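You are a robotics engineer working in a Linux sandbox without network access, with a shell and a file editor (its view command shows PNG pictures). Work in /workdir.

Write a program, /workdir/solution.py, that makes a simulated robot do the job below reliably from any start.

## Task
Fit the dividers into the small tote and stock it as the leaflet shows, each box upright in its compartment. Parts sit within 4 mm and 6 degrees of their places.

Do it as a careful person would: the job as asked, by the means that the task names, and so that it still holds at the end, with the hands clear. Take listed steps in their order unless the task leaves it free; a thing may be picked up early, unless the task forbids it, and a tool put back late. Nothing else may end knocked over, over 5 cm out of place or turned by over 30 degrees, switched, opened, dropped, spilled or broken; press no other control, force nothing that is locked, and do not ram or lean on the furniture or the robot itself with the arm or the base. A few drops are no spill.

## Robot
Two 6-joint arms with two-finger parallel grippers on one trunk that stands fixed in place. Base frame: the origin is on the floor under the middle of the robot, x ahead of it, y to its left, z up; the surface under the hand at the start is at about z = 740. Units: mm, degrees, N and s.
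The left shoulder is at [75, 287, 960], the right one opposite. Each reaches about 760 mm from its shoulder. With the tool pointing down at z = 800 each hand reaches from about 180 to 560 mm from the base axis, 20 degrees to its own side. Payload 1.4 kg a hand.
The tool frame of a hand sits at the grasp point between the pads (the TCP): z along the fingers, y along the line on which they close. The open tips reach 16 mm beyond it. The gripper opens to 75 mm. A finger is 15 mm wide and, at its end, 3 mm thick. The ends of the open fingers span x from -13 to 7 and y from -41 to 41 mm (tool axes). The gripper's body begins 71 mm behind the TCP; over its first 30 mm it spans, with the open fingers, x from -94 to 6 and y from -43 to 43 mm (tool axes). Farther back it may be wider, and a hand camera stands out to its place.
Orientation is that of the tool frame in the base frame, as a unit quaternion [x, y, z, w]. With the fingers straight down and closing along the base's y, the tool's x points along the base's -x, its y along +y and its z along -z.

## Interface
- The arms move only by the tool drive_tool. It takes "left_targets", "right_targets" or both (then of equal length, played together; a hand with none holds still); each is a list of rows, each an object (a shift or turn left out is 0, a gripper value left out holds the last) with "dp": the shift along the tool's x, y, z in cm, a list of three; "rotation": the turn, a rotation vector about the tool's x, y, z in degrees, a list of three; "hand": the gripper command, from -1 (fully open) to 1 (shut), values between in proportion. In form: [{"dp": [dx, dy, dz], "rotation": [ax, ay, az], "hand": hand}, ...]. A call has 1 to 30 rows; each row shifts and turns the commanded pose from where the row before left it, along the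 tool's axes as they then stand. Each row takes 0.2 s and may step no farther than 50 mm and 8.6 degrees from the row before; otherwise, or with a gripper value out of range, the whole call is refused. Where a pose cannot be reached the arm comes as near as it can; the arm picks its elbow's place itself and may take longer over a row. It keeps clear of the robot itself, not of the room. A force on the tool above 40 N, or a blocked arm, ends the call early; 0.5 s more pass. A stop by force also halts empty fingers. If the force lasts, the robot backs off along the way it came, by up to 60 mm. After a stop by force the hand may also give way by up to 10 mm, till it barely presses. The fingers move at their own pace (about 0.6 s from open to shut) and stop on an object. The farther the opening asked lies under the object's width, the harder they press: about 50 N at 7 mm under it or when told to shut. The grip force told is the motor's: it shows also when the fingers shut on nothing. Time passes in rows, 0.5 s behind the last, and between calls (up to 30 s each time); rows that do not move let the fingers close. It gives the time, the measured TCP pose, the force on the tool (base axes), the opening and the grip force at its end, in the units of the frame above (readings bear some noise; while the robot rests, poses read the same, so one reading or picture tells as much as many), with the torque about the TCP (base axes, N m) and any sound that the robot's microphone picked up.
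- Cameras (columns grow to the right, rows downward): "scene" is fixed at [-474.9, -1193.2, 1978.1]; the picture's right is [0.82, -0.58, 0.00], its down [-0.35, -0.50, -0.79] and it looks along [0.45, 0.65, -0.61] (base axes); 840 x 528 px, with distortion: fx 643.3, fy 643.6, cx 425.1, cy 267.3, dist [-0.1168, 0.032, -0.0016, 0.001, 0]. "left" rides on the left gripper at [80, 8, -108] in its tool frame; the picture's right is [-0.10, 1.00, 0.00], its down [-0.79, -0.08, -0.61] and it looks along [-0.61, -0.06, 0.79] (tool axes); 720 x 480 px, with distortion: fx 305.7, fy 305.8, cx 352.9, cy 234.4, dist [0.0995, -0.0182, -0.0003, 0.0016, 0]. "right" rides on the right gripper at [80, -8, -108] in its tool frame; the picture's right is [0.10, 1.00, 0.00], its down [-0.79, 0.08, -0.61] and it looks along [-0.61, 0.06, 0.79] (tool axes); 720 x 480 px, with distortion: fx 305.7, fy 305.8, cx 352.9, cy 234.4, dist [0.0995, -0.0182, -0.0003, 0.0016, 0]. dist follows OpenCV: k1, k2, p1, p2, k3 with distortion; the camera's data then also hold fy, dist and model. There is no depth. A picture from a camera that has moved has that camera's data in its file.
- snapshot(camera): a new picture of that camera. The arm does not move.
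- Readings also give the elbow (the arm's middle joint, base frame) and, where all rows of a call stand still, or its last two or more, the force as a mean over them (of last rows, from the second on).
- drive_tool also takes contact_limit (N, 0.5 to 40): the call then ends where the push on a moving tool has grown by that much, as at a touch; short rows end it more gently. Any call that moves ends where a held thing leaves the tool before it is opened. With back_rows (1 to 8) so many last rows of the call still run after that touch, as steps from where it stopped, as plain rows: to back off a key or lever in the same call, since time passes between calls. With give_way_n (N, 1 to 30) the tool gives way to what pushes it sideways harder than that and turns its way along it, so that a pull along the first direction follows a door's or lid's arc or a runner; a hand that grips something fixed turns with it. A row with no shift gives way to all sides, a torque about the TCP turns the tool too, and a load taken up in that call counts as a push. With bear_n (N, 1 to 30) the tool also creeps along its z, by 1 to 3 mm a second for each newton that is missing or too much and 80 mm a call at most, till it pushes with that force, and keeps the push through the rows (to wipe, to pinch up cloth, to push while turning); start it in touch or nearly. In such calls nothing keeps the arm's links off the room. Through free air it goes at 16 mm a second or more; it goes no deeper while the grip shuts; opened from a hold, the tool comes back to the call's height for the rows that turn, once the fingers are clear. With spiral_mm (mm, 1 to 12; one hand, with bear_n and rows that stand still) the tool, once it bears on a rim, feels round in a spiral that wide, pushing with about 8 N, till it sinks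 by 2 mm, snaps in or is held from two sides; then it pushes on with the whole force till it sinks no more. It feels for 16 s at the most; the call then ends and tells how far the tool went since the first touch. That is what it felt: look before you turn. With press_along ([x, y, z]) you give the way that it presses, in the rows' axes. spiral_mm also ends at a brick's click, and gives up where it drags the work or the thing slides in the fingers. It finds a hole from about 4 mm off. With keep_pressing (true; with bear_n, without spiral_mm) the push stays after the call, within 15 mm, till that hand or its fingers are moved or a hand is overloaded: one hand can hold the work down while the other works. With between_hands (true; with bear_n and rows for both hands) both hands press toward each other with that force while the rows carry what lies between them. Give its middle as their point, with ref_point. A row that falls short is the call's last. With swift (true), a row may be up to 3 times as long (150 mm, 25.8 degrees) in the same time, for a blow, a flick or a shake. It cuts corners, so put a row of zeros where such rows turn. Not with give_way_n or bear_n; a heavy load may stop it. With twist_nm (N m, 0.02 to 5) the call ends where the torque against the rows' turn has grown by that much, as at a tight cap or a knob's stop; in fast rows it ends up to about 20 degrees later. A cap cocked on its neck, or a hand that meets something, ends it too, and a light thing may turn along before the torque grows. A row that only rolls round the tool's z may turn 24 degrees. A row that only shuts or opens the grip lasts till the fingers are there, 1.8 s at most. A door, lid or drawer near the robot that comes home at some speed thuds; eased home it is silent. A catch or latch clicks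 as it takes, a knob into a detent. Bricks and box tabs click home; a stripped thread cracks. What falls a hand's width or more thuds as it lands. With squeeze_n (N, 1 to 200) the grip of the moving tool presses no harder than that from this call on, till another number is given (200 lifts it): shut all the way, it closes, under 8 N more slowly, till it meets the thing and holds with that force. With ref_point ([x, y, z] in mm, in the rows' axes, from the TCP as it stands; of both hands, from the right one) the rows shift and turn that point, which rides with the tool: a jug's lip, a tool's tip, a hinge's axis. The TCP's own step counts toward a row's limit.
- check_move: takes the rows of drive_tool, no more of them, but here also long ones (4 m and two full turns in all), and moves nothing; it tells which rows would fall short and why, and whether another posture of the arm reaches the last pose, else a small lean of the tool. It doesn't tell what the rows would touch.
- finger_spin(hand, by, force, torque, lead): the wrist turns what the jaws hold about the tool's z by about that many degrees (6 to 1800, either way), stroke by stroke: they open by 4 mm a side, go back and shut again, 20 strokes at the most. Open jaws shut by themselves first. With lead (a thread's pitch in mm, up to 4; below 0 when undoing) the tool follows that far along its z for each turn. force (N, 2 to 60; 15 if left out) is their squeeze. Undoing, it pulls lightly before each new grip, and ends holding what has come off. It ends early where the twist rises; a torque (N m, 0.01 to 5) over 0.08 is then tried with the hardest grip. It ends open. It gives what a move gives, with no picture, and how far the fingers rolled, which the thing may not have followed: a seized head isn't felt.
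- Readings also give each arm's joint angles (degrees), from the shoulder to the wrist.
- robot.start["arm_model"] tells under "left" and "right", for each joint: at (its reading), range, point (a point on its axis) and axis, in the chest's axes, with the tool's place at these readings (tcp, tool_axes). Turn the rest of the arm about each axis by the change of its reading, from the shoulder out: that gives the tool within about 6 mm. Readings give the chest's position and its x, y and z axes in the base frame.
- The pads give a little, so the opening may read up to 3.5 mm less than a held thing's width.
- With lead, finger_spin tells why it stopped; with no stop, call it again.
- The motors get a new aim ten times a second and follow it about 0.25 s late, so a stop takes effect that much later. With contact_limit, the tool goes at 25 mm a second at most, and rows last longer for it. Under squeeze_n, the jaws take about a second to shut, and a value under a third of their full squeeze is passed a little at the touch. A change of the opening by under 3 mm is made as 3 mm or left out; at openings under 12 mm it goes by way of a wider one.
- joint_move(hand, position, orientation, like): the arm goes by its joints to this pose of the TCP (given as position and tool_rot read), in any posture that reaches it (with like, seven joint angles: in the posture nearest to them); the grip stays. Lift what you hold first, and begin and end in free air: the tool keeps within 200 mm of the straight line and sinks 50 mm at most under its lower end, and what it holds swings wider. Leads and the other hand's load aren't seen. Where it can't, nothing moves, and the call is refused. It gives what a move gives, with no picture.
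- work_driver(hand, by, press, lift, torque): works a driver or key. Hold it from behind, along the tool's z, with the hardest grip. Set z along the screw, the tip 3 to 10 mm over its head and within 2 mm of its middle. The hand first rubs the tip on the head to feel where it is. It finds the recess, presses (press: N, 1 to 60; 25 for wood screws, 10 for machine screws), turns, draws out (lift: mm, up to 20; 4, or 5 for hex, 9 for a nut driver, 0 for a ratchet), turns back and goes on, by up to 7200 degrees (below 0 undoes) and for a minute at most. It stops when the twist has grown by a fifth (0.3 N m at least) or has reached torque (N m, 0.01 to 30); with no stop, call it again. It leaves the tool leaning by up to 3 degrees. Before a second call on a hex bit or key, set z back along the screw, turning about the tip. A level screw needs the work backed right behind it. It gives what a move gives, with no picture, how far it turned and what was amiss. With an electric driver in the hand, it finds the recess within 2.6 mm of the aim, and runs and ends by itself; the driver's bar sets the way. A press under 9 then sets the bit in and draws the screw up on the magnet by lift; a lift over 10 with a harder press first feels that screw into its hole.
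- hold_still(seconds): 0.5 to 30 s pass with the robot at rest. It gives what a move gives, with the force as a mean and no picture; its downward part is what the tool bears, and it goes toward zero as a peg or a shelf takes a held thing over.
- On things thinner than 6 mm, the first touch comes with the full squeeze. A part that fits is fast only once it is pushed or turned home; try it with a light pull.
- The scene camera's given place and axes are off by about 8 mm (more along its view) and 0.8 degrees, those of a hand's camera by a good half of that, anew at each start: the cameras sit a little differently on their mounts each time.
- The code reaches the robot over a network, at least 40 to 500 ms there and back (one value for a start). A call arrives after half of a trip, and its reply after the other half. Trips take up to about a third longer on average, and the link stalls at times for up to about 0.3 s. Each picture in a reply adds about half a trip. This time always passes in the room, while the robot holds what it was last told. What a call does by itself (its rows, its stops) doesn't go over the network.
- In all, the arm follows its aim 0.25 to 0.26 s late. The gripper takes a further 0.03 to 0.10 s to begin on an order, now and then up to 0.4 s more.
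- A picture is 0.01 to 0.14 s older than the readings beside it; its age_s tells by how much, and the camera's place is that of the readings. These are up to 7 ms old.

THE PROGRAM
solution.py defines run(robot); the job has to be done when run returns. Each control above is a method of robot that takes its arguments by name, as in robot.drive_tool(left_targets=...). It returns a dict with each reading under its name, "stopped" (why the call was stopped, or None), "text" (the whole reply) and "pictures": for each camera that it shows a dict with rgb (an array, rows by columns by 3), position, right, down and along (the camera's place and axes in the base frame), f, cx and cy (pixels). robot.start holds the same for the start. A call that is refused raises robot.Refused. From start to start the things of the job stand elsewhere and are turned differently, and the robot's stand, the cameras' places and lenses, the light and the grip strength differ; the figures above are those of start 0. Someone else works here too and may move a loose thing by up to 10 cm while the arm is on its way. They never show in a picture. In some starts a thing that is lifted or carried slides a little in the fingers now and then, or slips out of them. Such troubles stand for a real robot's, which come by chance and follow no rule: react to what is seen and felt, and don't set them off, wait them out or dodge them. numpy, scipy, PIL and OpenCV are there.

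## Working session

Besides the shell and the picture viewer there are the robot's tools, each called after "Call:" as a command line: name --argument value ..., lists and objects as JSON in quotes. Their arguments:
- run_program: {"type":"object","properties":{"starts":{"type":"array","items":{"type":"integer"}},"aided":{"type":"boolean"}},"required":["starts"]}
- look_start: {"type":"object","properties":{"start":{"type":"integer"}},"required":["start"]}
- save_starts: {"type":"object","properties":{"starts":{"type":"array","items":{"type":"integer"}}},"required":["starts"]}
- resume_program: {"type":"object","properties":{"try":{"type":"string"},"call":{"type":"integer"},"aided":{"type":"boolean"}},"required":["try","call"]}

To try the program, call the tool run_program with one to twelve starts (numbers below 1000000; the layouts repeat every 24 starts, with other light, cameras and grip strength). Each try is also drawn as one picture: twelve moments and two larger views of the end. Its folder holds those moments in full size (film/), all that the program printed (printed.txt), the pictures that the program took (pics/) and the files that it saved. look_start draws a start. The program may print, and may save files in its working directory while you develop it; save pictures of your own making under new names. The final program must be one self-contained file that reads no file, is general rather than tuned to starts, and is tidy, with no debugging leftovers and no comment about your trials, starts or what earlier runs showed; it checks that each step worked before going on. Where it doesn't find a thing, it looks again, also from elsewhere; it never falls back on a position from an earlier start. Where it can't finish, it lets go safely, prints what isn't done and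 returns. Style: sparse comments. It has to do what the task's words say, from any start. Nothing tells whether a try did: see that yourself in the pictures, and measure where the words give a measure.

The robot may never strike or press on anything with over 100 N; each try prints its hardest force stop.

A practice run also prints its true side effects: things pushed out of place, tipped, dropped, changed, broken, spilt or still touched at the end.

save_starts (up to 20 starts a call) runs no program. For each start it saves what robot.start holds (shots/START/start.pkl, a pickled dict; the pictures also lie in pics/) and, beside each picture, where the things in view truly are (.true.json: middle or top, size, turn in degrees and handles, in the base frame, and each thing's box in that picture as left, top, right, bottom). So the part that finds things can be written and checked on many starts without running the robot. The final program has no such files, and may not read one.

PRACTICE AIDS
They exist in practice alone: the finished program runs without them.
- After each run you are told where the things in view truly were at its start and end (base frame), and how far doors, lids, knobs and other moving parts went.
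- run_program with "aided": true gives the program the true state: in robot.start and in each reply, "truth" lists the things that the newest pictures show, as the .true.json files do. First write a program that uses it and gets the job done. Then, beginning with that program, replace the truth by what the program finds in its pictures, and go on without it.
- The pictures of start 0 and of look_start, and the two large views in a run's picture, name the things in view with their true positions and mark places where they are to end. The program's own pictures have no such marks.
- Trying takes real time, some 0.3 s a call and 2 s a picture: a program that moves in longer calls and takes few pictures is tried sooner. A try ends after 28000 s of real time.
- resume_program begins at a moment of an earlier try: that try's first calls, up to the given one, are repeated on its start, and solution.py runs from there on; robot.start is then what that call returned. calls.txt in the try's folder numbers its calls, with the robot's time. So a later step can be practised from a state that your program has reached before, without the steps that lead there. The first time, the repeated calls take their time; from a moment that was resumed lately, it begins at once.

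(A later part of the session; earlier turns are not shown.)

```bash
cd /workdir && cat mod/f_world.py
```

```text
# ---------------------------------------------------------------- seeing

COUNTS = {"tote": 1, "leaflet": 1, "long": 2, "short": 3,
          "blue": 2, "pink": 1, "red": 2, "orange": 2, "purple": 2, "green": 2}


def moved_edges(T, edges):
    return np.concatenate([apply(T, edges[:, :1]), edges[:, 1:] @ T[:3, :3].T], 1)


def thinned(rows, count):
    return rows[np.linspace(0, len(rows) - 1, min(count, len(rows))).astype(int)]


def gap(points, solids, most=100):
    """The distance from each point to the nearest of the solids, up to most."""
    flat = points.reshape(-1, 3)
    nearest, low, high = np.full(len(flat), float(most)), flat.min(0), flat.max(0)
    for T, half in solids:
        middle, extent = T[:3, 3], abs(T[:3, :3]) @ half + most
        if (low < middle + extent).all() and (high > middle - extent).all():
            near = np.flatnonzero(flat[:, 2] < middle[2] + extent[2])
            beyond = abs((flat[near] - middle) @ T[:3, :3]) - half
            nearest[near] = np.minimum(nearest[near], norm(np.maximum(beyond, 0)) + np.minimum(beyond.max(-1), 0))
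    return nearest.reshape(points.shape[:-1])


class World:
    def __init__(self, state, arms):
        self.state, self.arms, self.things = state, arms, []
        self.notes = []
        self.leads, self.stands = [], {}

    def of_kind(self, kind):
        return [thing for thing in self.things if thing.kind == kind]

    def forget(self, thing):
        self.things.remove(thing)
        self.state.reset(thing.slot, 0)
        self.state.unused.append(thing.slot)

    def lose(self, thing):
        """Forgets a thing, but keeps its last place as a lead for the search."""
        if thing in self.things:
            self.leads.append((thing.kind, thing.pose()))
            self.forget(thing)

    def solids(self, but=()):
        return [solid for thing in self.things if thing not in but for solid in thing.solids()]

    def see(self, arm, picture):
        """Corrects the arm and the things by one picture, and returns the things that it confirms."""
        arm.moved_to(solve_joints(arm.sign, arm.camera_read(picture) @ inverse(arm.camera.anchor)))
        view = self.develop(arm, picture)
        if arm.finger_fits < 3 and arm.opening > 74:
            view.covered = np.zeros_like(view.covered)
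            arm.finger_fits += self.track(arm, view, [arm.fingers], 0.75).get(arm.fingers, 0) > 0.75
            view.covered = self.covered(arm)
        self.view = view
        for thing in self.things:
            if not thing.held and not thing.seated:
                thing.loosen(np.array([0.08, 0.08, 0, 0, 0, 3 / thing.shape.half.max()]))
        before = self.state.copy()
        for _ in range(3):
            shares = self.track(arm, view, self.things)
            if len(shares) < 3 or np.mean([share > 0.6 for share in shares.values()]) >= 0.4:
                break
            self.state.restore(before)
        else:
            if self.uncertainty(arm) > 4:
                return {}
        for thing in sorted(shares, key=lambda thing: thing.kind != "tote"):
            shares[thing] = self.review(arm, view, thing)
        self.discover(arm, view, shares)
        for thing, share in shares.items():
            if share < 0.35 and thing in self.things and self.absent(arm, view, thing):
                self.notes.append(("forget", thing.kind, thing.pose()[:3, 3].round(), share, *self.tinted(arm, view, thing)))
                self.forget(thing)
        return {thing: share for thing, share in shares.items() if thing in self.things}

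    def absent(self, arm, view, thing):
        """Whether a thing that ought to be in plain view is not there."""
        if thing.held or thing.seated or thing.kind in ("tote", "leaflet"):
            return False
        count, tint = self.tinted(arm, view, thing)
        return count >= 14 and tint < 0.25 and self.agreement(arm, view, thing)[2] >= 30

    def uncertainty(self, arm):
        """By how many mm the camera may miss the best known thing."""
        rates = [self.relative(arm, thing)[1][:3] for thing in self.things if not thing.parent]
        return min([np.sqrt(np.trace(J @ self.state.P @ J.T)) for J in rates], default=99)

    def agreement(self, arm, view, thing):
        """The share of a thing's edge points that agree with the picture: in all, and for the worst direction."""
        edges = self.in_sight(arm, view, [thing]).get(thing)
        if edges is None:
            return 0, 0, 0
        agree = abs(view.edge_offsets(self.relative(arm, thing)[0], edges, 2)[0]) < 0.9
        axis = abs(edges[:, 1]).argmax(1)
        return agree.mean(), min([agree[axis == k].mean() for k in range(3) if sum(axis == k) >= 8], default=1), len(edges)

    def review(self, arm, view, thing):
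        """Fits a thing afresh if it seems to have shifted, and returns its agreement."""
        share, worst, count = self.agreement(arm, view, thing)
        if count < 30 or (share > 0.65 and worst > 0.35):
            return share
        before, anchor = self.state.copy(), thing.anchor
        for sigma in thing.freedom():
            thing.attach(thing.parent, anchor if thing.seated else thing.local(), sigma)
            self.track(arm, view, [thing, *(child for child in self.things if child.parent is thing)], 0.7)
            new_share, new_worst, new_count = self.agreement(arm, view, thing)
            better = new_share > 0.72 and new_worst > 0.55 and new_share + new_worst > share + worst + 0.3 and new_count > 0.7 * count
            self.notes.append(("review", thing.kind, round(share, 2), round(worst, 2), count, round(new_share, 2), round(new_worst, 2), self.state.x[thing.slot].round(1), better))
            if better:
                return new_share
            thing.anchor = anchor
            self.state.restore(before)
        return share

    def covered(self, arm):
        return arm.lens.cover([part for limb in self.arms for part in limb.outline(arm.camera)], 5)

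    def develop(self, arm, picture):
        covered = self.covered(arm)
        spots = apply(inverse(arm.camera.pose()), grid(range(200, 620, 6), range(-560, 560, 6), [TABLE]))
        at, clear = arm.lens.locate(spots, covered)
        colours = picture["rgb"][at][clear] + 1.0
        red, blue = np.log(colours[:, ::2] / colours[:, 1:2]).T
        colours = colours[(red > 0.04) & (red < 0.42) & (blue < -0.08) & (blue > -0.4) & (red - blue > 0.2)]
        if len(colours) > 300:
            arm.table_tints.append(np.median(colours, 0))
        return View(picture["rgb"], arm.lens, covered, np.median(arm.table_tints or [TABLE_TINT], 0))

    def in_sight(self, arm, view, things):
        """The edge points of each thing that nothing hides."""
        camera, solids, sights = arm.camera.pose(), self.solids(), {}
        for thing in things:
            points = apply(thing.pose(), thing.shape.edges[:, 0])
            seen = apply(inverse(camera), points)
            clear = view.lens.locate(seen, view.covered)[1] & (norm(seen) < 800)
            if clear.any():
                clear[clear] = ~hidden(camera[:3, 3], points[clear], solids)
            if clear.sum() >= 12:
                sights[thing] = thing.shape.edges[clear]
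        return sights

    @staticmethod
    def relative(arm, thing):
        """A thing's pose in the camera's frame, and the rates of its twist by the state."""
        T = thing.pose()
        return inverse(arm.camera.pose()) @ T, adjoint(inverse(T)) @ (thing.jacobian() - arm.camera.jacobian())

    def align(self, arm, view, sights):
        """Searches coarsely wherever the state is too uncertain for the fine fit to catch."""
        P = self.state.P.copy()
        relations = {thing: self.relative(arm, thing) for thing in sights}
        rates = {thing: view.edge_offsets(T, thinned(sights[thing], 20), 2)[1] @ J for thing, (T, J) in relations.items()}

        def blur(thing):
            return np.sqrt(np.mean(np.sum(rates[thing] @ P * rates[thing], 1)).clip(0))

        standing = [thing for thing in sights if not thing.held]
        for group in [standing] * (len(standing) > 1) + [[thing] for thing in sights]:
            lead = min(group, key=blur)
            if blur(lead) < 1.3 or sum(len(sights[thing]) for thing in group) < 20:
                continue
            T, J = self.relative(arm, lead)
            S = J @ P @ J.T + 1e-4 * np.eye(6)
            root = np.linalg.cholesky(S)
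            edges = thinned(np.concatenate([moved_edges(inverse(lead.pose()) @ thing.pose(), sights[thing])
                                            for thing in group]), 140)
            count = int(np.clip(150 * blur(lead), 400, 3000))
            best = climb(lambda v, tolerance: (view.edge_score(T @ from_twist(v @ root.T), edges, tolerance)
                                               - 0.1 * (v ** 2).sum(1)),
                         RNG.normal(size=(2 * count, 6)) * 1.3, np.full(6, 0.5), min(3 * blur(lead), 16), count)
            found, gain = T @ from_twist(root @ best), P @ J.T @ np.linalg.inv(S)
            for _ in range(2):
                self.state.x += gain @ to_twist(inverse(self.relative(arm, lead)[0]) @ found)
            P -= gain @ J @ P

    def track(self, arm, view, things, least=0.5, search=True):
        """An iterated Kalman update from those of the things whose edges agree with the picture."""
        state, prior = self.state, self.state.x.copy()
        if search:
            self.align(arm, view, self.in_sight(arm, view, things))
        sights = self.in_sight(arm, view, things)
        agreement = {}
        for reach in (5, 4, 3, 3, 2, 2):
            rates, weights, pulls = [], [], []
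            for thing, edges in sights.items():
                T, J = self.relative(arm, thing)
                offsets, slopes = view.edge_offsets(T, edges, reach)
                agreement[thing] = np.mean(abs(offsets) < 0.45 * reach)
                if agreement[thing] > (least if reach == 2 else 0.4):
                    trust = 100 / max(len(edges), 40) * min(1, 300 / norm(T[:3, 3])) ** 2
                    w = trust * (abs(offsets) < 50) / (1 + (3 * offsets / reach) ** 2) ** 2
                    rates.append(J)
                    weights.append(slopes.T * w @ slopes @ J)
                    pulls.append(slopes.T @ (w * offsets))
            if not rates:
                state.x[:] = prior
                return agreement
            J, HJ = np.vstack(rates), np.vstack(weights)
            gain = np.linalg.solve((np.eye(len(J)) + HJ @ state.P @ J.T).T, J @ state.P).T
            state.x[:] = prior + gain @ (np.concatenate(pulls) + HJ @ (state.x - prior))
        state.P -= gain @ HJ @ state.P
        state.P[:] = (state.P + state.P.T) / 2
        return agreement

    def guess(self, arm, view, kind, taken):
        """The likeliest pose on the table of a thing of this kind among the pixels not yet explained."""
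        shape, camera = SHAPES[kind], arm.camera.pose()
        level = TABLE + 6 * (kind in DIVIDERS) + shape.half[2]
        pixels = np.argwhere(view.tints[shape.tint] & ~taken & ~view.covered)[:, ::-1]
        if len(pixels) < 120:
            return None
        count = 3000
        rays = view.lens.rays(pixels[RNG.integers(len(pixels), size=count)]) @ camera[:3, :3].T
        skin = shape.skin[shape.skin_normals[:, 2] > 0.1]
        skin = skin[RNG.integers(len(skin), size=count)]
        yaws = RNG.uniform(-90, 90, count) * (0.4 if kind in ("tote", "leaflet") else 1)
        ranges = (level + skin[:, 2] - camera[2, 3]) / np.minimum(rays[:, 2], -1e-3)
        spots = (camera[:3, 3] + rays * ranges[:, None] - apply(turn(Z, yaws), skin[:, None])[:, 0])[:, :2]
        near = ((spots > WORK_AREA[0]) & (spots < WORK_AREA[1])).all(1) & (ranges * norm(rays) < 620)
        if near.mean() * len(pixels) < 80:
            return None
        edges = thinned(shape.edges, 70)

        def poses(v):
            return shift(v[..., 0], v[..., 1], level) @ turn(Z, v[..., 2])

        def score(v, tolerance):
            T = inverse(camera) @ poses(v)
            shown, tinted = view.skin(T, shape)
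            fresh = ~taken[view.lens.locate(apply(T, shape.skin), view.covered)[0]]
            return (view.edge_score(T, edges, tolerance)
                    + (shown * np.where(tinted & fresh, 0.5, -0.8)).sum(-1) * 40 / len(shape.skin))

        sigma = np.array([5, 5, 250 / shape.half.max()])
        best = climb(score, np.column_stack([spots, yaws])[near], sigma, 12, 500)
        return poses(best) if score(best[None], 3)[0] > 4 else None

    def tinted(self, arm, view, thing):
        """How many of a thing's skin points are in view, and the share of them that has its tint."""
        T, camera = thing.pose(), arm.camera.pose()
        shown, tinted = view.skin(inverse(camera) @ T, thing.shape)
        shown &= ~hidden(camera[:3, 3], apply(T, thing.shape.skin), self.solids(but=[thing]))
        return shown.sum(), tinted[shown].sum() / max(shown.sum(), 1)

    def discover(self, arm, view, shares):
        """Adds the things that the picture shows and that were not known there."""
        def extent(things):
            return view.lens.cover([apply(inverse(arm.camera.pose()) @ T, half * CORNERS)
                                    for thing in things for T, half in thing.solids()], 4)

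        taken = extent([thing for thing, share in shares.items() if share > 0.5])
        for kind in ("purple", "blue", "green", "orange", "red", "tote", "leaflet", "long", "short"):
            misses = 0
            while misses < 2 and self.state.unused and (kind in BOXES or COUNTS[kind] > sum(
                    shares.get(thing, 1) > 0.5 for thing in self.of_kind(kind))):
                T = self.guess(arm, view, kind, taken)
                if T is None:
                    break
                name = self.shade(arm, view, T) if kind == "red" else kind
                before = self.state.copy()
                thing = Thing(self.state, name, None, shift(z=SHAPES[name].half[2] - SHAPES[kind].half[2]) @ T,
                              (25, 25, 0.1, 0.05, 0.05, 10))
                rivals = [other for other in self.things if self.overlap(thing, other)]
                self.things = [other for other in self.things if other not in rivals] + [thing]
                self.track(arm, view, [thing], 0.7, search=False)
                found = self.convincing(arm, view, thing) and all(
                    not other.seated and (other.kind == name or shares.get(other, 0) < 0.5) for other in rivals)
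                taken |= extent([thing])
                self.things += rivals
                if found:
                    shares[self.adopt(thing, rivals)] = 1
                else:
                    self.state.restore(before)
                    self.forget(thing)
                    misses += 1

    def adopt(self, thing, rivals):
        """Lets a new find take the place of what was wrongly believed to be there."""
        if thing.kind in ("tote", "leaflet") and len(self.of_kind(thing.kind)) > 1:
            rivals = rivals + self.of_kind(thing.kind)[:1]
        for other in set(rivals):
            if other.kind == thing.kind:
                for child in self.things:
                    child.parent = thing if child.parent is other else child.parent
            self.forget(other)
        return thing

    @staticmethod
    def overlap(thing, other):
        if other.held:
            return False
        points = apply(thing.pose(), thing.shape.edges[:, 0] * 0.98)
        return (gap(points, other.solids()) < 0.5).mean() > 0.05 or norm(thing.pose()[:3, 3] - other.pose()[:3, 3]) < 20

    def shade(self, arm, view, T):
        """Tells the red box from the pink one by its top."""
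        top = grid(range(-22, 23, 3), range(-22, 23, 3), [BOXES["red"] / 2])
        at, clear = view.lens.locate(apply(inverse(arm.camera.pose()) @ T, top), view.covered)
        redness = np.percentile(view.redness[at][clear], 70) if clear.any() else 0
        self.notes.append(("shade", round(float(redness), 2)))
        return "red" if redness > 0.56 else "pink"

    def convincing(self, arm, view, thing):
        shape, camera = thing.shape, arm.camera.pose()
        share, worst, count = self.agreement(arm, view, thing)
        skin = apply(thing.pose(), shape.skin[shape.skin_normals[:, 2] > 0.1])
        shown = view.lens.locate(apply(inverse(camera), skin), view.covered)[1]
        shown &= ~hidden(camera[:3, 3], skin, self.solids(but=[thing]))
        least = {"tote": 0.4, "leaflet": 0.2, "long": 0.93, "short": 0.93}.get(thing.kind, 0.6)
        tint = self.tinted(arm, view, thing)[1]
        sigma = 99
        if share > 0.7 and worst > 0.5 and count >= 40 and tint > 0.5:
            offsets, slopes = view.edge_offsets(self.relative(arm, thing)[0], self.in_sight(arm, view, [thing])[thing], 2)
            slopes = slopes[abs(offsets) < 0.9][:, [0, 1, 5]]
            sigma = np.sqrt(np.trace(np.linalg.inv(slopes.T @ slopes + 1e-3 * np.eye(3))[:2, :2]))
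            self.leads.append((thing.kind, thing.pose()))
        ok = shown.mean() >= least and sigma < 1.5
        self.notes.append(("new", thing.kind, thing.pose()[:2, 3].round(), *np.round([share, worst, count, shown.mean(), tint, sigma], 2), ok))
        return ok
```

```bash
cd /workdir && cat mod/g_arm.py mod/h_job.py
```

```text
# ---------------------------------------------------------------- moving

DITHER = np.outer([1.6, -1.6, 1.3, -1.1, 0.9, -0.7, 0.4, 0], FRICTION * [1, 1, -1, 1, 1, 1])
MOST_BIAS = np.array([0.6, 1.4, 1.0, 2.5, 1.5, 1.2])
PARKED = np.array([-35, -12, 105, 70, 90, 0.0])
# What the robot keeps clear of by its own readings: its plate, its column and the arms' feet.
TRUNK = [(shift(30, 0, 830), np.array([139, 440, 36])), (shift(0, 0, 1200), np.array([65, 65, 500])),
         *[(shift(60, y, 930), np.array([68, 68, 70])) for y in (-300, 300)]]


class Mishap(Exception):
    """A step did not go as planned; the job takes stock and goes on."""


class Arm(Limb):
    def __init__(self, robot, state, side):
        super().__init__(state, side, robot.start)
        self.robot = robot
        self.aim, self.bias, self.rows_since_sync = self.q, np.zeros(6), np.inf

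    def read(self, reply):
        self.moved_to(self.joints_read(reply))
        self.opening = reply[self.side + "_opening"]

    def send(self, rows, **options):
        for k in range(0, len(rows), 30):
            reply = self.robot.drive_tool(**{self.side + "_targets": rows[k:k + 30]}, **options)
            self.read(reply)
            trouble = reply["stopped"] or next((key for key in reply if "out of reach" in key), None)
            if trouble:
                self.aim, self.bias, self.rows_since_sync = self.q, np.zeros(6), np.inf
                raise Mishap(f"{self.side} arm: {trouble}")
        self.rows_since_sync += len(rows)

    def resync(self):
        """Makes the commanded pose known: rows only add to it, and their errors add up."""
        T = forward(self.sign, self.aim)
        try:
            self.read(self.robot.joint_move(hand=self.side, position=T[:3, 3].tolist(),
                                            orientation=Rotation.from_matrix(T[:3, :3]).as_quat().tolist(),
                                            like=np.insert(self.aim, 2, 0).tolist()))
            self.rows_since_sync = 0
        except self.robot.Refused:
            note("REFUSED resync")
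            pass

    def drive(self, waypoints, speed=40):
        """Goes through joint waypoints, in rows of at most speed mm."""
        if self.rows_since_sync == np.inf:
            self.resync()
        path = [self.aim]
        for q in waypoints:
            way = forward(self.sign, np.linspace(path[-1], q, 9))
            steps = to_twist(inverse(way[:-1]) @ way[1:])
            count = 8 * max(norm(steps[:, :3]).max() / speed, norm(steps[:, 3:]).max() / min(speed / 5, 8))
            path += list(np.linspace(path[-1], q, 1 + max(1, int(np.ceil(count))))[1:])
        poses = forward(self.sign, np.array(path))
        self.aim = path[-1]
        self.send([{"dp": (step[:3] / 10).tolist(), "rotation": step[3:].tolist()}
                   for step in to_twist(inverse(poses[:-1]) @ poses[1:])])

    def set_opening(self, opening, **options):
        self.send([{"hand": float(np.clip(1 - opening / 37.5, -1, 1))}, {}], **options)

    def reach(self, T):
        q = self.joints_for(T)
        if np.min(joint_margin(q)) < -0.5:
            raise Mishap(f"out of the {self.side} arm's reach")
        return q

    def raised(self, T, height):
        """The pose straight above T, by that height or as far as the arm reaches."""
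        rises = shift(z=np.linspace(0, height, 25)) @ T
        return rises[np.cumprod(joint_margin(self.joints_for(rises[1:])) > 2).sum()]

    def glide(self, T, speed=15, dither=DITHER):
        """Goes in a straight line, leading each joint by its friction, and comes to rest there."""
        start = self.pose()
        twist = to_twist(inverse(start) @ T)
        count = int(np.ceil(max(norm(twist[:3]) / speed, norm(twist[3:]) * 5 / speed, 1)))
        line = np.vstack([self.q, self.reach(start @ from_twist(np.arange(1, count + 1)[:, None] / count * twist))])
        lead = FRICTION * np.clip(np.diff(line, axis=0) / 0.2, -1, 1) * 0.8
        self.drive([*(line[1:] + lead + self.bias), *(line[-1] + self.bias + dither)])
        if len(dither):
            self.learn(line[-1])

    def settle(self, T):
        """Shakes the joints free of their friction at a pose nearby."""
        q = self.reach(T)
        self.drive(q + self.bias + DITHER)
        self.learn(q)

    def learn(self, q):
        """Takes a part of the miss into the bias; less of what mere friction may explain."""
        miss = np.clip(q - self.q, -2.5 * FRICTION, 2.5 * FRICTION)
        self.bias = np.clip(self.bias + 0.8 * miss - 0.4 * np.clip(miss, -FRICTION, FRICTION), -MOST_BIAS, MOST_BIAS)

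    def lift(self, height):
        self.glide(self.raised(self.pose(), height), dither=DITHER[:0])

    def clearance(self, q, solids, opening=None, load=None, between=(), other=None):
        """The room in mm around the arm at each row of joints; the fingers may touch the solids between them."""
        q, opening = np.atleast_2d(q), self.opening if opening is None else opening
        slight = np.vstack([finger_points(opening, side) for side in (-1, 1)] + ([] if load is None else [load]))
        true, read = self.frames(q), with_tool(link_frames(self.sign, q))
        centres, points = self.ball_centres(true), apply(true[:, 6], slight)
        radii, hand = self.balls[:, 3] + np.where(self.links < 3, 10, 4), self.links > 2
        rooms = [np.minimum(gap(centres, [*solids, *between]), centres[..., 2] - TABLE) - radii,
                 np.minimum(gap(points, solids, 35), points[..., 2] - TABLE),
                 gap(self.ball_centres(read)[:, hand], TRUNK) - radii[hand] + 10,
                 gap(apply(read[:, 6], slight), TRUNK, 35)]
        if other is not None:
            rooms.append((norm(centres[:, :, None] - other[:, :3]) - other[:, 3]).min(2) - radii - 15)
            rooms.append((norm(points[:, ::3, None] - other[:, :3]) - other[:, 3]).min(2) - 15)
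        return np.hstack(rooms).min(1)

    def load(self):
        return apply(self.held.local(), thinned(self.held.shape.edges[:, 0], 90)) if self.held else None

    def bulk(self, q=None):
        """Balls (x, y, z, radius) that take in the arm and, with the smallest radius, its fingers and load."""
        frames = self.frames(self.q if q is None else q)
        slight = np.vstack([finger_points(self.opening, side)[::4] for side in (-1, 1)]
                           + ([self.load()[::2]] if self.held else []))
        return np.vstack([np.column_stack([self.ball_centres(frames), self.balls[:, 3]]),
                          np.column_stack([apply(frames[6], slight), np.full(len(slight), 4)])])

    def route(self, goal, solids, other):
        """Joint waypoints that keep the arm and its load clear on the way to the goal, or None."""
        def room(q):
            return self.clearance(q, solids, load=self.load(), other=other)

        ends = np.array([self.q, goal])
        tools, rooms = self.pose(ends), room(ends)

        def free(a, b):
            way = np.linspace(a, b, 2 + int(abs(b - a).max() / 3))
            off = norm(self.pose(way)[:, None, :3, 3] - tools[:, :3, 3])
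            return (room(way) >= np.minimum((rooms - 3 + 0.15 * off).min(1), 22)).all()

        if free(self.q, goal):
            return [goal]
        inward = (self.stand.anchor[:3, 3] - tools[:, :3, 3]) * [1, 1, 0]
        for attempt in range(200):
            raised = pose(inward * RNG.uniform(-0.002 * attempt, min(0.02 * attempt, 0.5), (2, 1))
                          + Z * RNG.uniform(20, 60 + 2 * attempt, (2, 1)))
            vias = self.joints_for(raised @ tools) + RNG.normal(size=(2, 6)) * max(attempt - 30, 0) / 8
            if joint_margin(vias).min() > 3 and free(self.q, vias[0]) and free(vias[1], goal):
                middle = vias.mean(0) + (PARKED - vias.mean(0)) * [0, 1, 1, 0, 0, 0] * RNG.uniform(0.2, 1)
                if free(*vias):
                    return [*vias, goal]
                if free(vias[0], middle) and free(middle, vias[1]):
                    return [vias[0], middle, vias[1], goal]
        return None


# ---------------------------------------------------------------- going places and looking

def slab(top):
    """The space over the whole table up to that height."""
    return shift(520, 0, TABLE), np.array([400, 800, top - TABLE])


class Cell:
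    def __init__(self, robot):
        self.robot, state = robot, Filter(46)
        self.arms = [Arm(robot, state, side) for side in ("right", "left")]
        self.world = World(state, self.arms)
        self.surveyed = False

    def other(self, arm):
        return self.arms[arm is self.arms[0]]

    def obstacles(self, but=()):
        solids = self.world.solids(but=[*but, *(arm.held for arm in self.arms)])
        solids += [stand for kind, stand in self.world.stands.items() if kind not in but]
        if not self.surveyed:
            solids.append(slab(870))
        if not self.world.of_kind("leaflet"):
            solids.append((shift(800, 0, TABLE), np.array([200, 380, 280])))
        return solids

    def travel(self, arm, goal):
        """Goes to these joints, if it can above all that someone may have moved unseen."""
        solids, other = self.obstacles(), self.other(arm).bulk()
        high = arm.clearance([arm.q, goal], [slab(828)], load=arm.load()).min() > 0
        way = high and arm.route(goal, [*solids, slab(828)], other) or arm.route(goal, solids, other)
        if not way:
            raise Mishap(f"no free way for the {arm.side} arm")
        arm.bias = arm.bias * 0.5
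        arm.drive(way, 28 if arm.held else 42)
        if arm.rows_since_sync > 200:
            arm.resync()

    def park(self, arm):
        if abs(arm.aim - PARKED).max() > 1:
            self.travel(arm, PARKED)

    def look(self, arm):
        return self.world.see(arm, self.robot.snapshot(camera=arm.side)["pictures"][arm.side])

    def viewpoint(self, arm, targets, worth, ranges, other=None, count=3000):
        """Joints from which the camera has the best view; worth(eyes, visible) rates each candidate."""
        azimuth, slant = RNG.uniform(-180, 180, count), RNG.uniform(5, 60, count)
        aims = targets[RNG.integers(len(targets), size=(count, 3))]
        aims = np.where(RNG.random((count, 1)) < 0.5, aims.mean(1), aims[:, 0])
        cameras = (pose(aims) @ turn(Z, azimuth) @ turn(X, 180 + slant) @ shift(z=-RNG.uniform(*ranges, count))
                   @ turn(Z, RNG.normal(0, 20, count)) @ turn(X, -RNG.uniform(15, 30, count)))
        joints = arm.joints_for(cameras @ inverse(arm.camera.local()))
        reached = joint_margin(joints) > 8
        joints, cameras = joints[reached], cameras[reached]
        other = self.other(arm).bulk() if other is None else other
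        eyes = cameras[:, :3, 3]
        visible = arm.lens.locate(apply(inverse(cameras), targets), arm.lens.cover(arm.outline(arm.camera)[:3], 14, rim=16))[1]
        visible &= ~hidden(eyes, targets, self.world.solids(but=[limb.held for limb in self.arms]))
        sight = targets - eyes[:, None]
        for *centre, radius in other[other[:, 3] > 4]:
            along = np.clip((sight * (centre - eyes[:, None])).sum(-1) / (sight ** 2).sum(-1), 0, 1)
            visible &= norm(eyes[:, None] + along[..., None] * sight - centre) > radius + 5
        rating = worth(eyes, visible) * (1 - abs(joints - arm.q).max(1) / 900)
        order = np.argsort(-rating)
        for best in (order[k:k + 25] for k in range(0, len(order), 25)):
            roomy = arm.clearance(joints[best], self.obstacles(), load=arm.load(), other=other) > 25
            if roomy.any():
                return joints[best[roomy][0]], rating[best[roomy][0]], visible[best[roomy][0]]
        return arm.q, 0, np.zeros(len(targets), bool)

    def inspect(self, points, arms=None, ranges=(170, 400)):
        """Looks at these points, all in one picture if it can, with the arm that sees them best."""
        def worth(eyes, visible):
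            return visible.mean(1) ** 4 * (1 - norm(eyes - points.mean(0)) / 1200)

        options = [(*self.viewpoint(arm, points, worth, ranges), arm) for arm in arms or self.arms]
        q, _, _, arm = max(options, key=lambda option: option[1])
        self.travel(arm, q)
        return self.look(arm)

    def missing(self):
        return [kind for kind, count in COUNTS.items() if len(self.world.of_kind(kind)) < count]

    def survey(self):
        """Looks over the table until everything has been seen."""
        spots = grid(range(180, 830, 45), range(-680, 580, 45), [830])
        unseen = np.ones(len(spots))

        def in_range(eyes):
            return norm(spots - eyes[:, None]) < np.minimum(500, 1.7 * (eyes[:, 2:] - 830))

        for turn_number in range(30):
            arm = self.arms[turn_number // 4 % 2]
            if turn_number >= 8 and not self.missing():
                break
            self.park(self.other(arm))
            leads = [lead for lead in self.world.leads if lead[0] in self.missing()]
            if turn_number >= 8 and turn_number % 2 and leads:
                kind, T = leads[RNG.integers(len(leads))]
                self.inspect(apply(T, 1.15 * SHAPES[kind].skin[SHAPES[kind].skin_normals[:, 2] > 0.1]), ranges=(220, 450))
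                continue

            def worth(eyes, visible):
                return (visible * in_range(eyes)) @ unseen

            q, _, visible = self.viewpoint(arm, spots, worth, (260, 420))
            self.travel(arm, q)
            self.look(arm)
            unseen[visible & in_range(arm.camera.pose()[None, :3, 3])[0]] *= 0.3
        self.surveyed = not self.missing()
```

```bash
cd /workdir && cat mod/i_plan.py
```

```text
# ---------------------------------------------------------------- planning

Move = collections.namedtuple("Move", "cost arm thing grasp goal")
NO_MOVE = Move(np.inf, None, None, None, None)
EASY, HARD = 15, 40


def grasps_of(kind):
    """Tool poses in a thing's frame, and what speaks against each."""
    half = SHAPES[kind].half
    if kind in BOXES:
        pitch, along = grid((-20, -10, 0, 10, 20, 30, 37, 44, 51, 58, 65), (0, -6, -12, -17)).T
        cost = (along / 6) ** 2
    else:
        pitch, along = grid((-40, -30, -20, -10, 0, 10, 20, 30, 37, 44, 51, 58), np.arange(24 - half[0], half[0] - 22, 7)).T
        cost = (along / 28) ** 2
    tip = 15 * np.cos(np.radians(pitch)) + 6 * abs(np.sin(np.radians(pitch)))
    return shift(along, 0, half[2] - 22 + tip) @ pointing(0, pitch), cost + (pitch / 20) ** 2


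def turns_of(kind):
    return turn(Z, np.arange(0, 360, 90 if kind in BOXES else 180))


def misfit(kind, T, goal):
    """The twist from a goal to the nearest like pose of a thing."""
    twists = to_twist(inverse(goal) @ T @ turns_of(kind))
    return twists[np.argmin(norm(twists[:, 3:]))]


def openings_of(kind):
    """How far the fingers may open beside a thing, the widest first."""
    return (75, 70, 66, 62) if kind in BOXES else (24, 15)


class Planner(Cell):
    def __init__(self, robot):
        super().__init__(robot)
        self.setbacks = []

    @property
    def tote(self):
        return self.world.of_kind("tote")[0]

    def over_tote(self, points):
        return (abs(apply(inverse(self.tote.pose()), points)[..., :2]) < self.tote.shape.half[:2]).all(-1)

    def occupant(self, slot):
        """The thing that stands in a slot, well or not."""
        kind, local = slot
        for thing in self.world.of_kind(kind):
            twist = misfit(kind, thing.pose(), self.tote.pose() @ local)
            if not thing.held and norm(twist[:3]) < 20 and norm(twist[3:]) < 25:
                return thing
        return None

    def loose(self):
        placed = [self.occupant(slot) for step in STEPS for slot in step]
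        return [thing for thing in self.world.things if thing not in placed and thing.kind in (*BOXES, *DIVIDERS)]

    def strain(self, arm, thing, T, grasps, rise, but=(), least=1):
        """What it costs to have the thing at T in each grasp and each of its like turns; infinite where it cannot be."""
        tools = T @ turns_of(thing.kind) @ grasps[:, None]
        joints = arm.joints_for(shift(z=(0, min(rise, 45), rise)) @ tools[:, :, None])
        margin = joint_margin(joints).min(-1)
        able = margin > least + 2
        cost = np.where(able, np.maximum(12 - margin, 0) / 2, np.inf)
        if able.any():
            room = arm.clearance(joints[able][:, :2].reshape(-1, 6), self.obstacles(but=[thing, *but]),
                                 openings_of(thing.kind)[-1], between=thing.solids(T))
            room = room.reshape(-1, 2).min(1)
            cost[able] += np.where(room > least, np.maximum(7 - room, 0), np.inf)
        for limb, tool in self.setbacks:
            if limb is arm:
                off = inverse(tool) @ tools
                cost += 12 * np.exp(-(norm(off[..., :3, 3]) / 30) ** 2 - 12 * (3 - np.trace(off[..., :3, :3], 0, -2, -1)))
        return cost

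    def best_move(self, thing, start, goal, memo, but=(), rises=(45, 88)):
        """The cheapest way to bring a thing from one pose to another, as if the things in but were not there."""
        grasps, costs = grasps_of(thing.kind)
        best = Move(np.inf, None, thing, None, goal)
        for arm in self.arms:
            strains = []
            for T, rise in zip((start, goal), rises):
                key = (arm, thing, T.tobytes(), rise, *but)
                if key not in memo:
                    memo[key] = self.strain(arm, thing, T, grasps, rise, but)
                strains.append(memo[key])
                if strains[0].min() == np.inf:
                    break
            total = costs + sum(strain.min(1) for strain in strains)
            k = np.argmin(total)
            if total[k] < best.cost:
                best = Move(total[k], arm, thing, turns_of(thing.kind)[np.argmin(strains[0][k])] @ grasps[k], goal)
        return best

    def free_spots(self, box, near, away=None):
        """Poses on the table with room around them for a box, the handiest first."""
        spots = grid(range(220, 561, 20), range(-560, 501, 20), [TABLE + 10])
        room = gap(spots, self.obstacles(but=[box]))
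        free = (room > 52) & ~self.over_tote(spots) & (away is None or norm(spots[:, :2] - away) > 230)
        spots, room = spots[free], room[free]
        spots = spots[np.argsort(norm(spots[:, :2] - near) - 3 * room + RNG.uniform(0, 120, len(spots)))][:60]
        return shift(spots[:, 0], spots[:, 1], TABLE + box.shape.half[2]) @ turn(Z, RNG.uniform(-45, 45, len(spots)))

    def relay(self, thing, goal, stops, memo):
        """The first of two moves that bring a thing to its goal by way of one of the stops."""
        found = [NO_MOVE]
        for stop in stops:
            second = self.best_move(thing, stop, goal, memo)
            first = self.best_move(thing, thing.pose(), stop, memo) if second.cost < np.inf else NO_MOVE
            if first.cost < np.inf:
                found.append(first._replace(cost=first.cost + second.cost + 6))
            if len(found) > 6:
                break
        return min(found, key=lambda move: move.cost)

    def clear_away(self, box, away, memo):
        """A move that takes a box out of the way."""
        moves = [self.best_move(box, box.pose(), stop, memo) for stop in self.free_spots(box, box.pose()[:2, 3], away)[:12]]
        return min([NO_MOVE, *moves], key=lambda move: move.cost)

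    def unblock(self, move, memo):
        """A move that takes away the box that hinders this one most."""
        thing, spot = move.thing, move.thing.pose()[:2, 3]
        found = [NO_MOVE]
        for box in self.loose():
            if box.kind in BOXES and box is not thing and min(norm(box.pose()[:2, 3] - [spot, move.goal[:2, 3]])) < 220:
                freed = self.best_move(thing, thing.pose(), move.goal, memo, [box])
                if freed.cost + 6 < move.cost:
                    away = self.clear_away(box, spot, memo)
                    found.append(away._replace(cost=away.cost + freed.cost + 6))
        return min(found, key=lambda move: move.cost)

    def assign(self, slots, memo):
        """A direct move for each of the slots."""
        moves = []
        for kind in dict.fromkeys(kind for kind, _ in slots):
            goals = [self.tote.pose() @ local for name, local in slots if name == kind]
            things = [thing for thing in self.loose() if thing.kind == kind]
            table = [[self.best_move(thing, thing.pose(), goal, memo) for thing in things] for goal in goals]
            moves += min(([row[k] for row, k in zip(table, order)]
                          for order in itertools.permutations(range(len(things)), min(len(goals), len(things)))),
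                         key=lambda chosen: sum(min(move.cost, HARD) for move in chosen))
        return moves

    def plan(self, slots):
        """The next move, for the slot that is hardest to fill."""
        memo = {}
        moves = sorted(self.assign(slots, memo), key=lambda move: -move.cost)
        for move in moves:
            options = [move]
            if move.cost > EASY:
                if move.thing.kind in BOXES:
                    stops = self.free_spots(move.thing, (move.goal + move.thing.pose())[:2, 3] * [0.3, 0.5])
                else:
                    stops = [other.goal for other in moves if other is not move]
                options += [self.relay(move.thing, move.goal, stops, memo), self.unblock(move, memo)]
            best = min(options, key=lambda option: option.cost)
            if best.cost < np.inf:
                return best
        return NO_MOVE

    def plan_drag(self, kind, slots):
        """A small move of a stand, by one of its dividers, that brings them all within easy reach; else NO_MOVE."""
        dividers = [thing for thing in self.world.of_kind(kind) if not thing.parent]
        (place, half), memo, others = self.world.stands[kind], {}, self.obstacles(but=[kind, *dividers])
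        goals = [self.tote.pose() @ local for _, local in slots]
        points = np.vstack([apply(place, grid(*[np.linspace(-1, 1, 9)] * 2, [1]) * half)]
                           + [apply(divider.pose(), divider.shape.edges[::3, 0]) for divider in dividers])

        def worst(D, bound):
            cost = 0
            for divider in sorted(dividers, key=lambda divider: -costs.get(divider, 0)):
                if cost < bound:
                    cost = max(cost, min(self.best_move(divider, D @ divider.pose(), goal, memo, dividers).cost for goal in goals))
                    costs.setdefault(divider, cost)
            return cost

        costs = {}
        for divider in dividers:
            costs[divider] = min(self.best_move(divider, divider.pose(), goal, memo, dividers).cost for goal in goals)
        best = NO_MOVE._replace(cost=min(max(costs.values(), default=0), 99) - 10)
        for _ in range(80 * (best.cost > 5)):
            twist = np.array([*apply(turn(Z, RNG.uniform(0, 360)), X[None] * RNG.uniform(10, 38))[0], 0, 0, RNG.uniform(-22, 22)])
            way = place @ from_twist(np.linspace(0.2, 1, 5)[:, None] * twist) @ inverse(place)
            if gap(apply(way, points), others).min() < min(8, gap(points, others).min()):
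                continue
            cost = worst(way[-1], best.cost) + norm(twist) / 20
            for divider in dividers * int(cost < best.cost):
                move = self.best_move(divider, divider.pose(), way[-1] @ divider.pose(), memo, dividers, (45, 45))
                if cost + move.cost / 5 < best.cost:
                    best = move._replace(cost=cost + move.cost / 5)
        return best if best.arm else NO_MOVE
```

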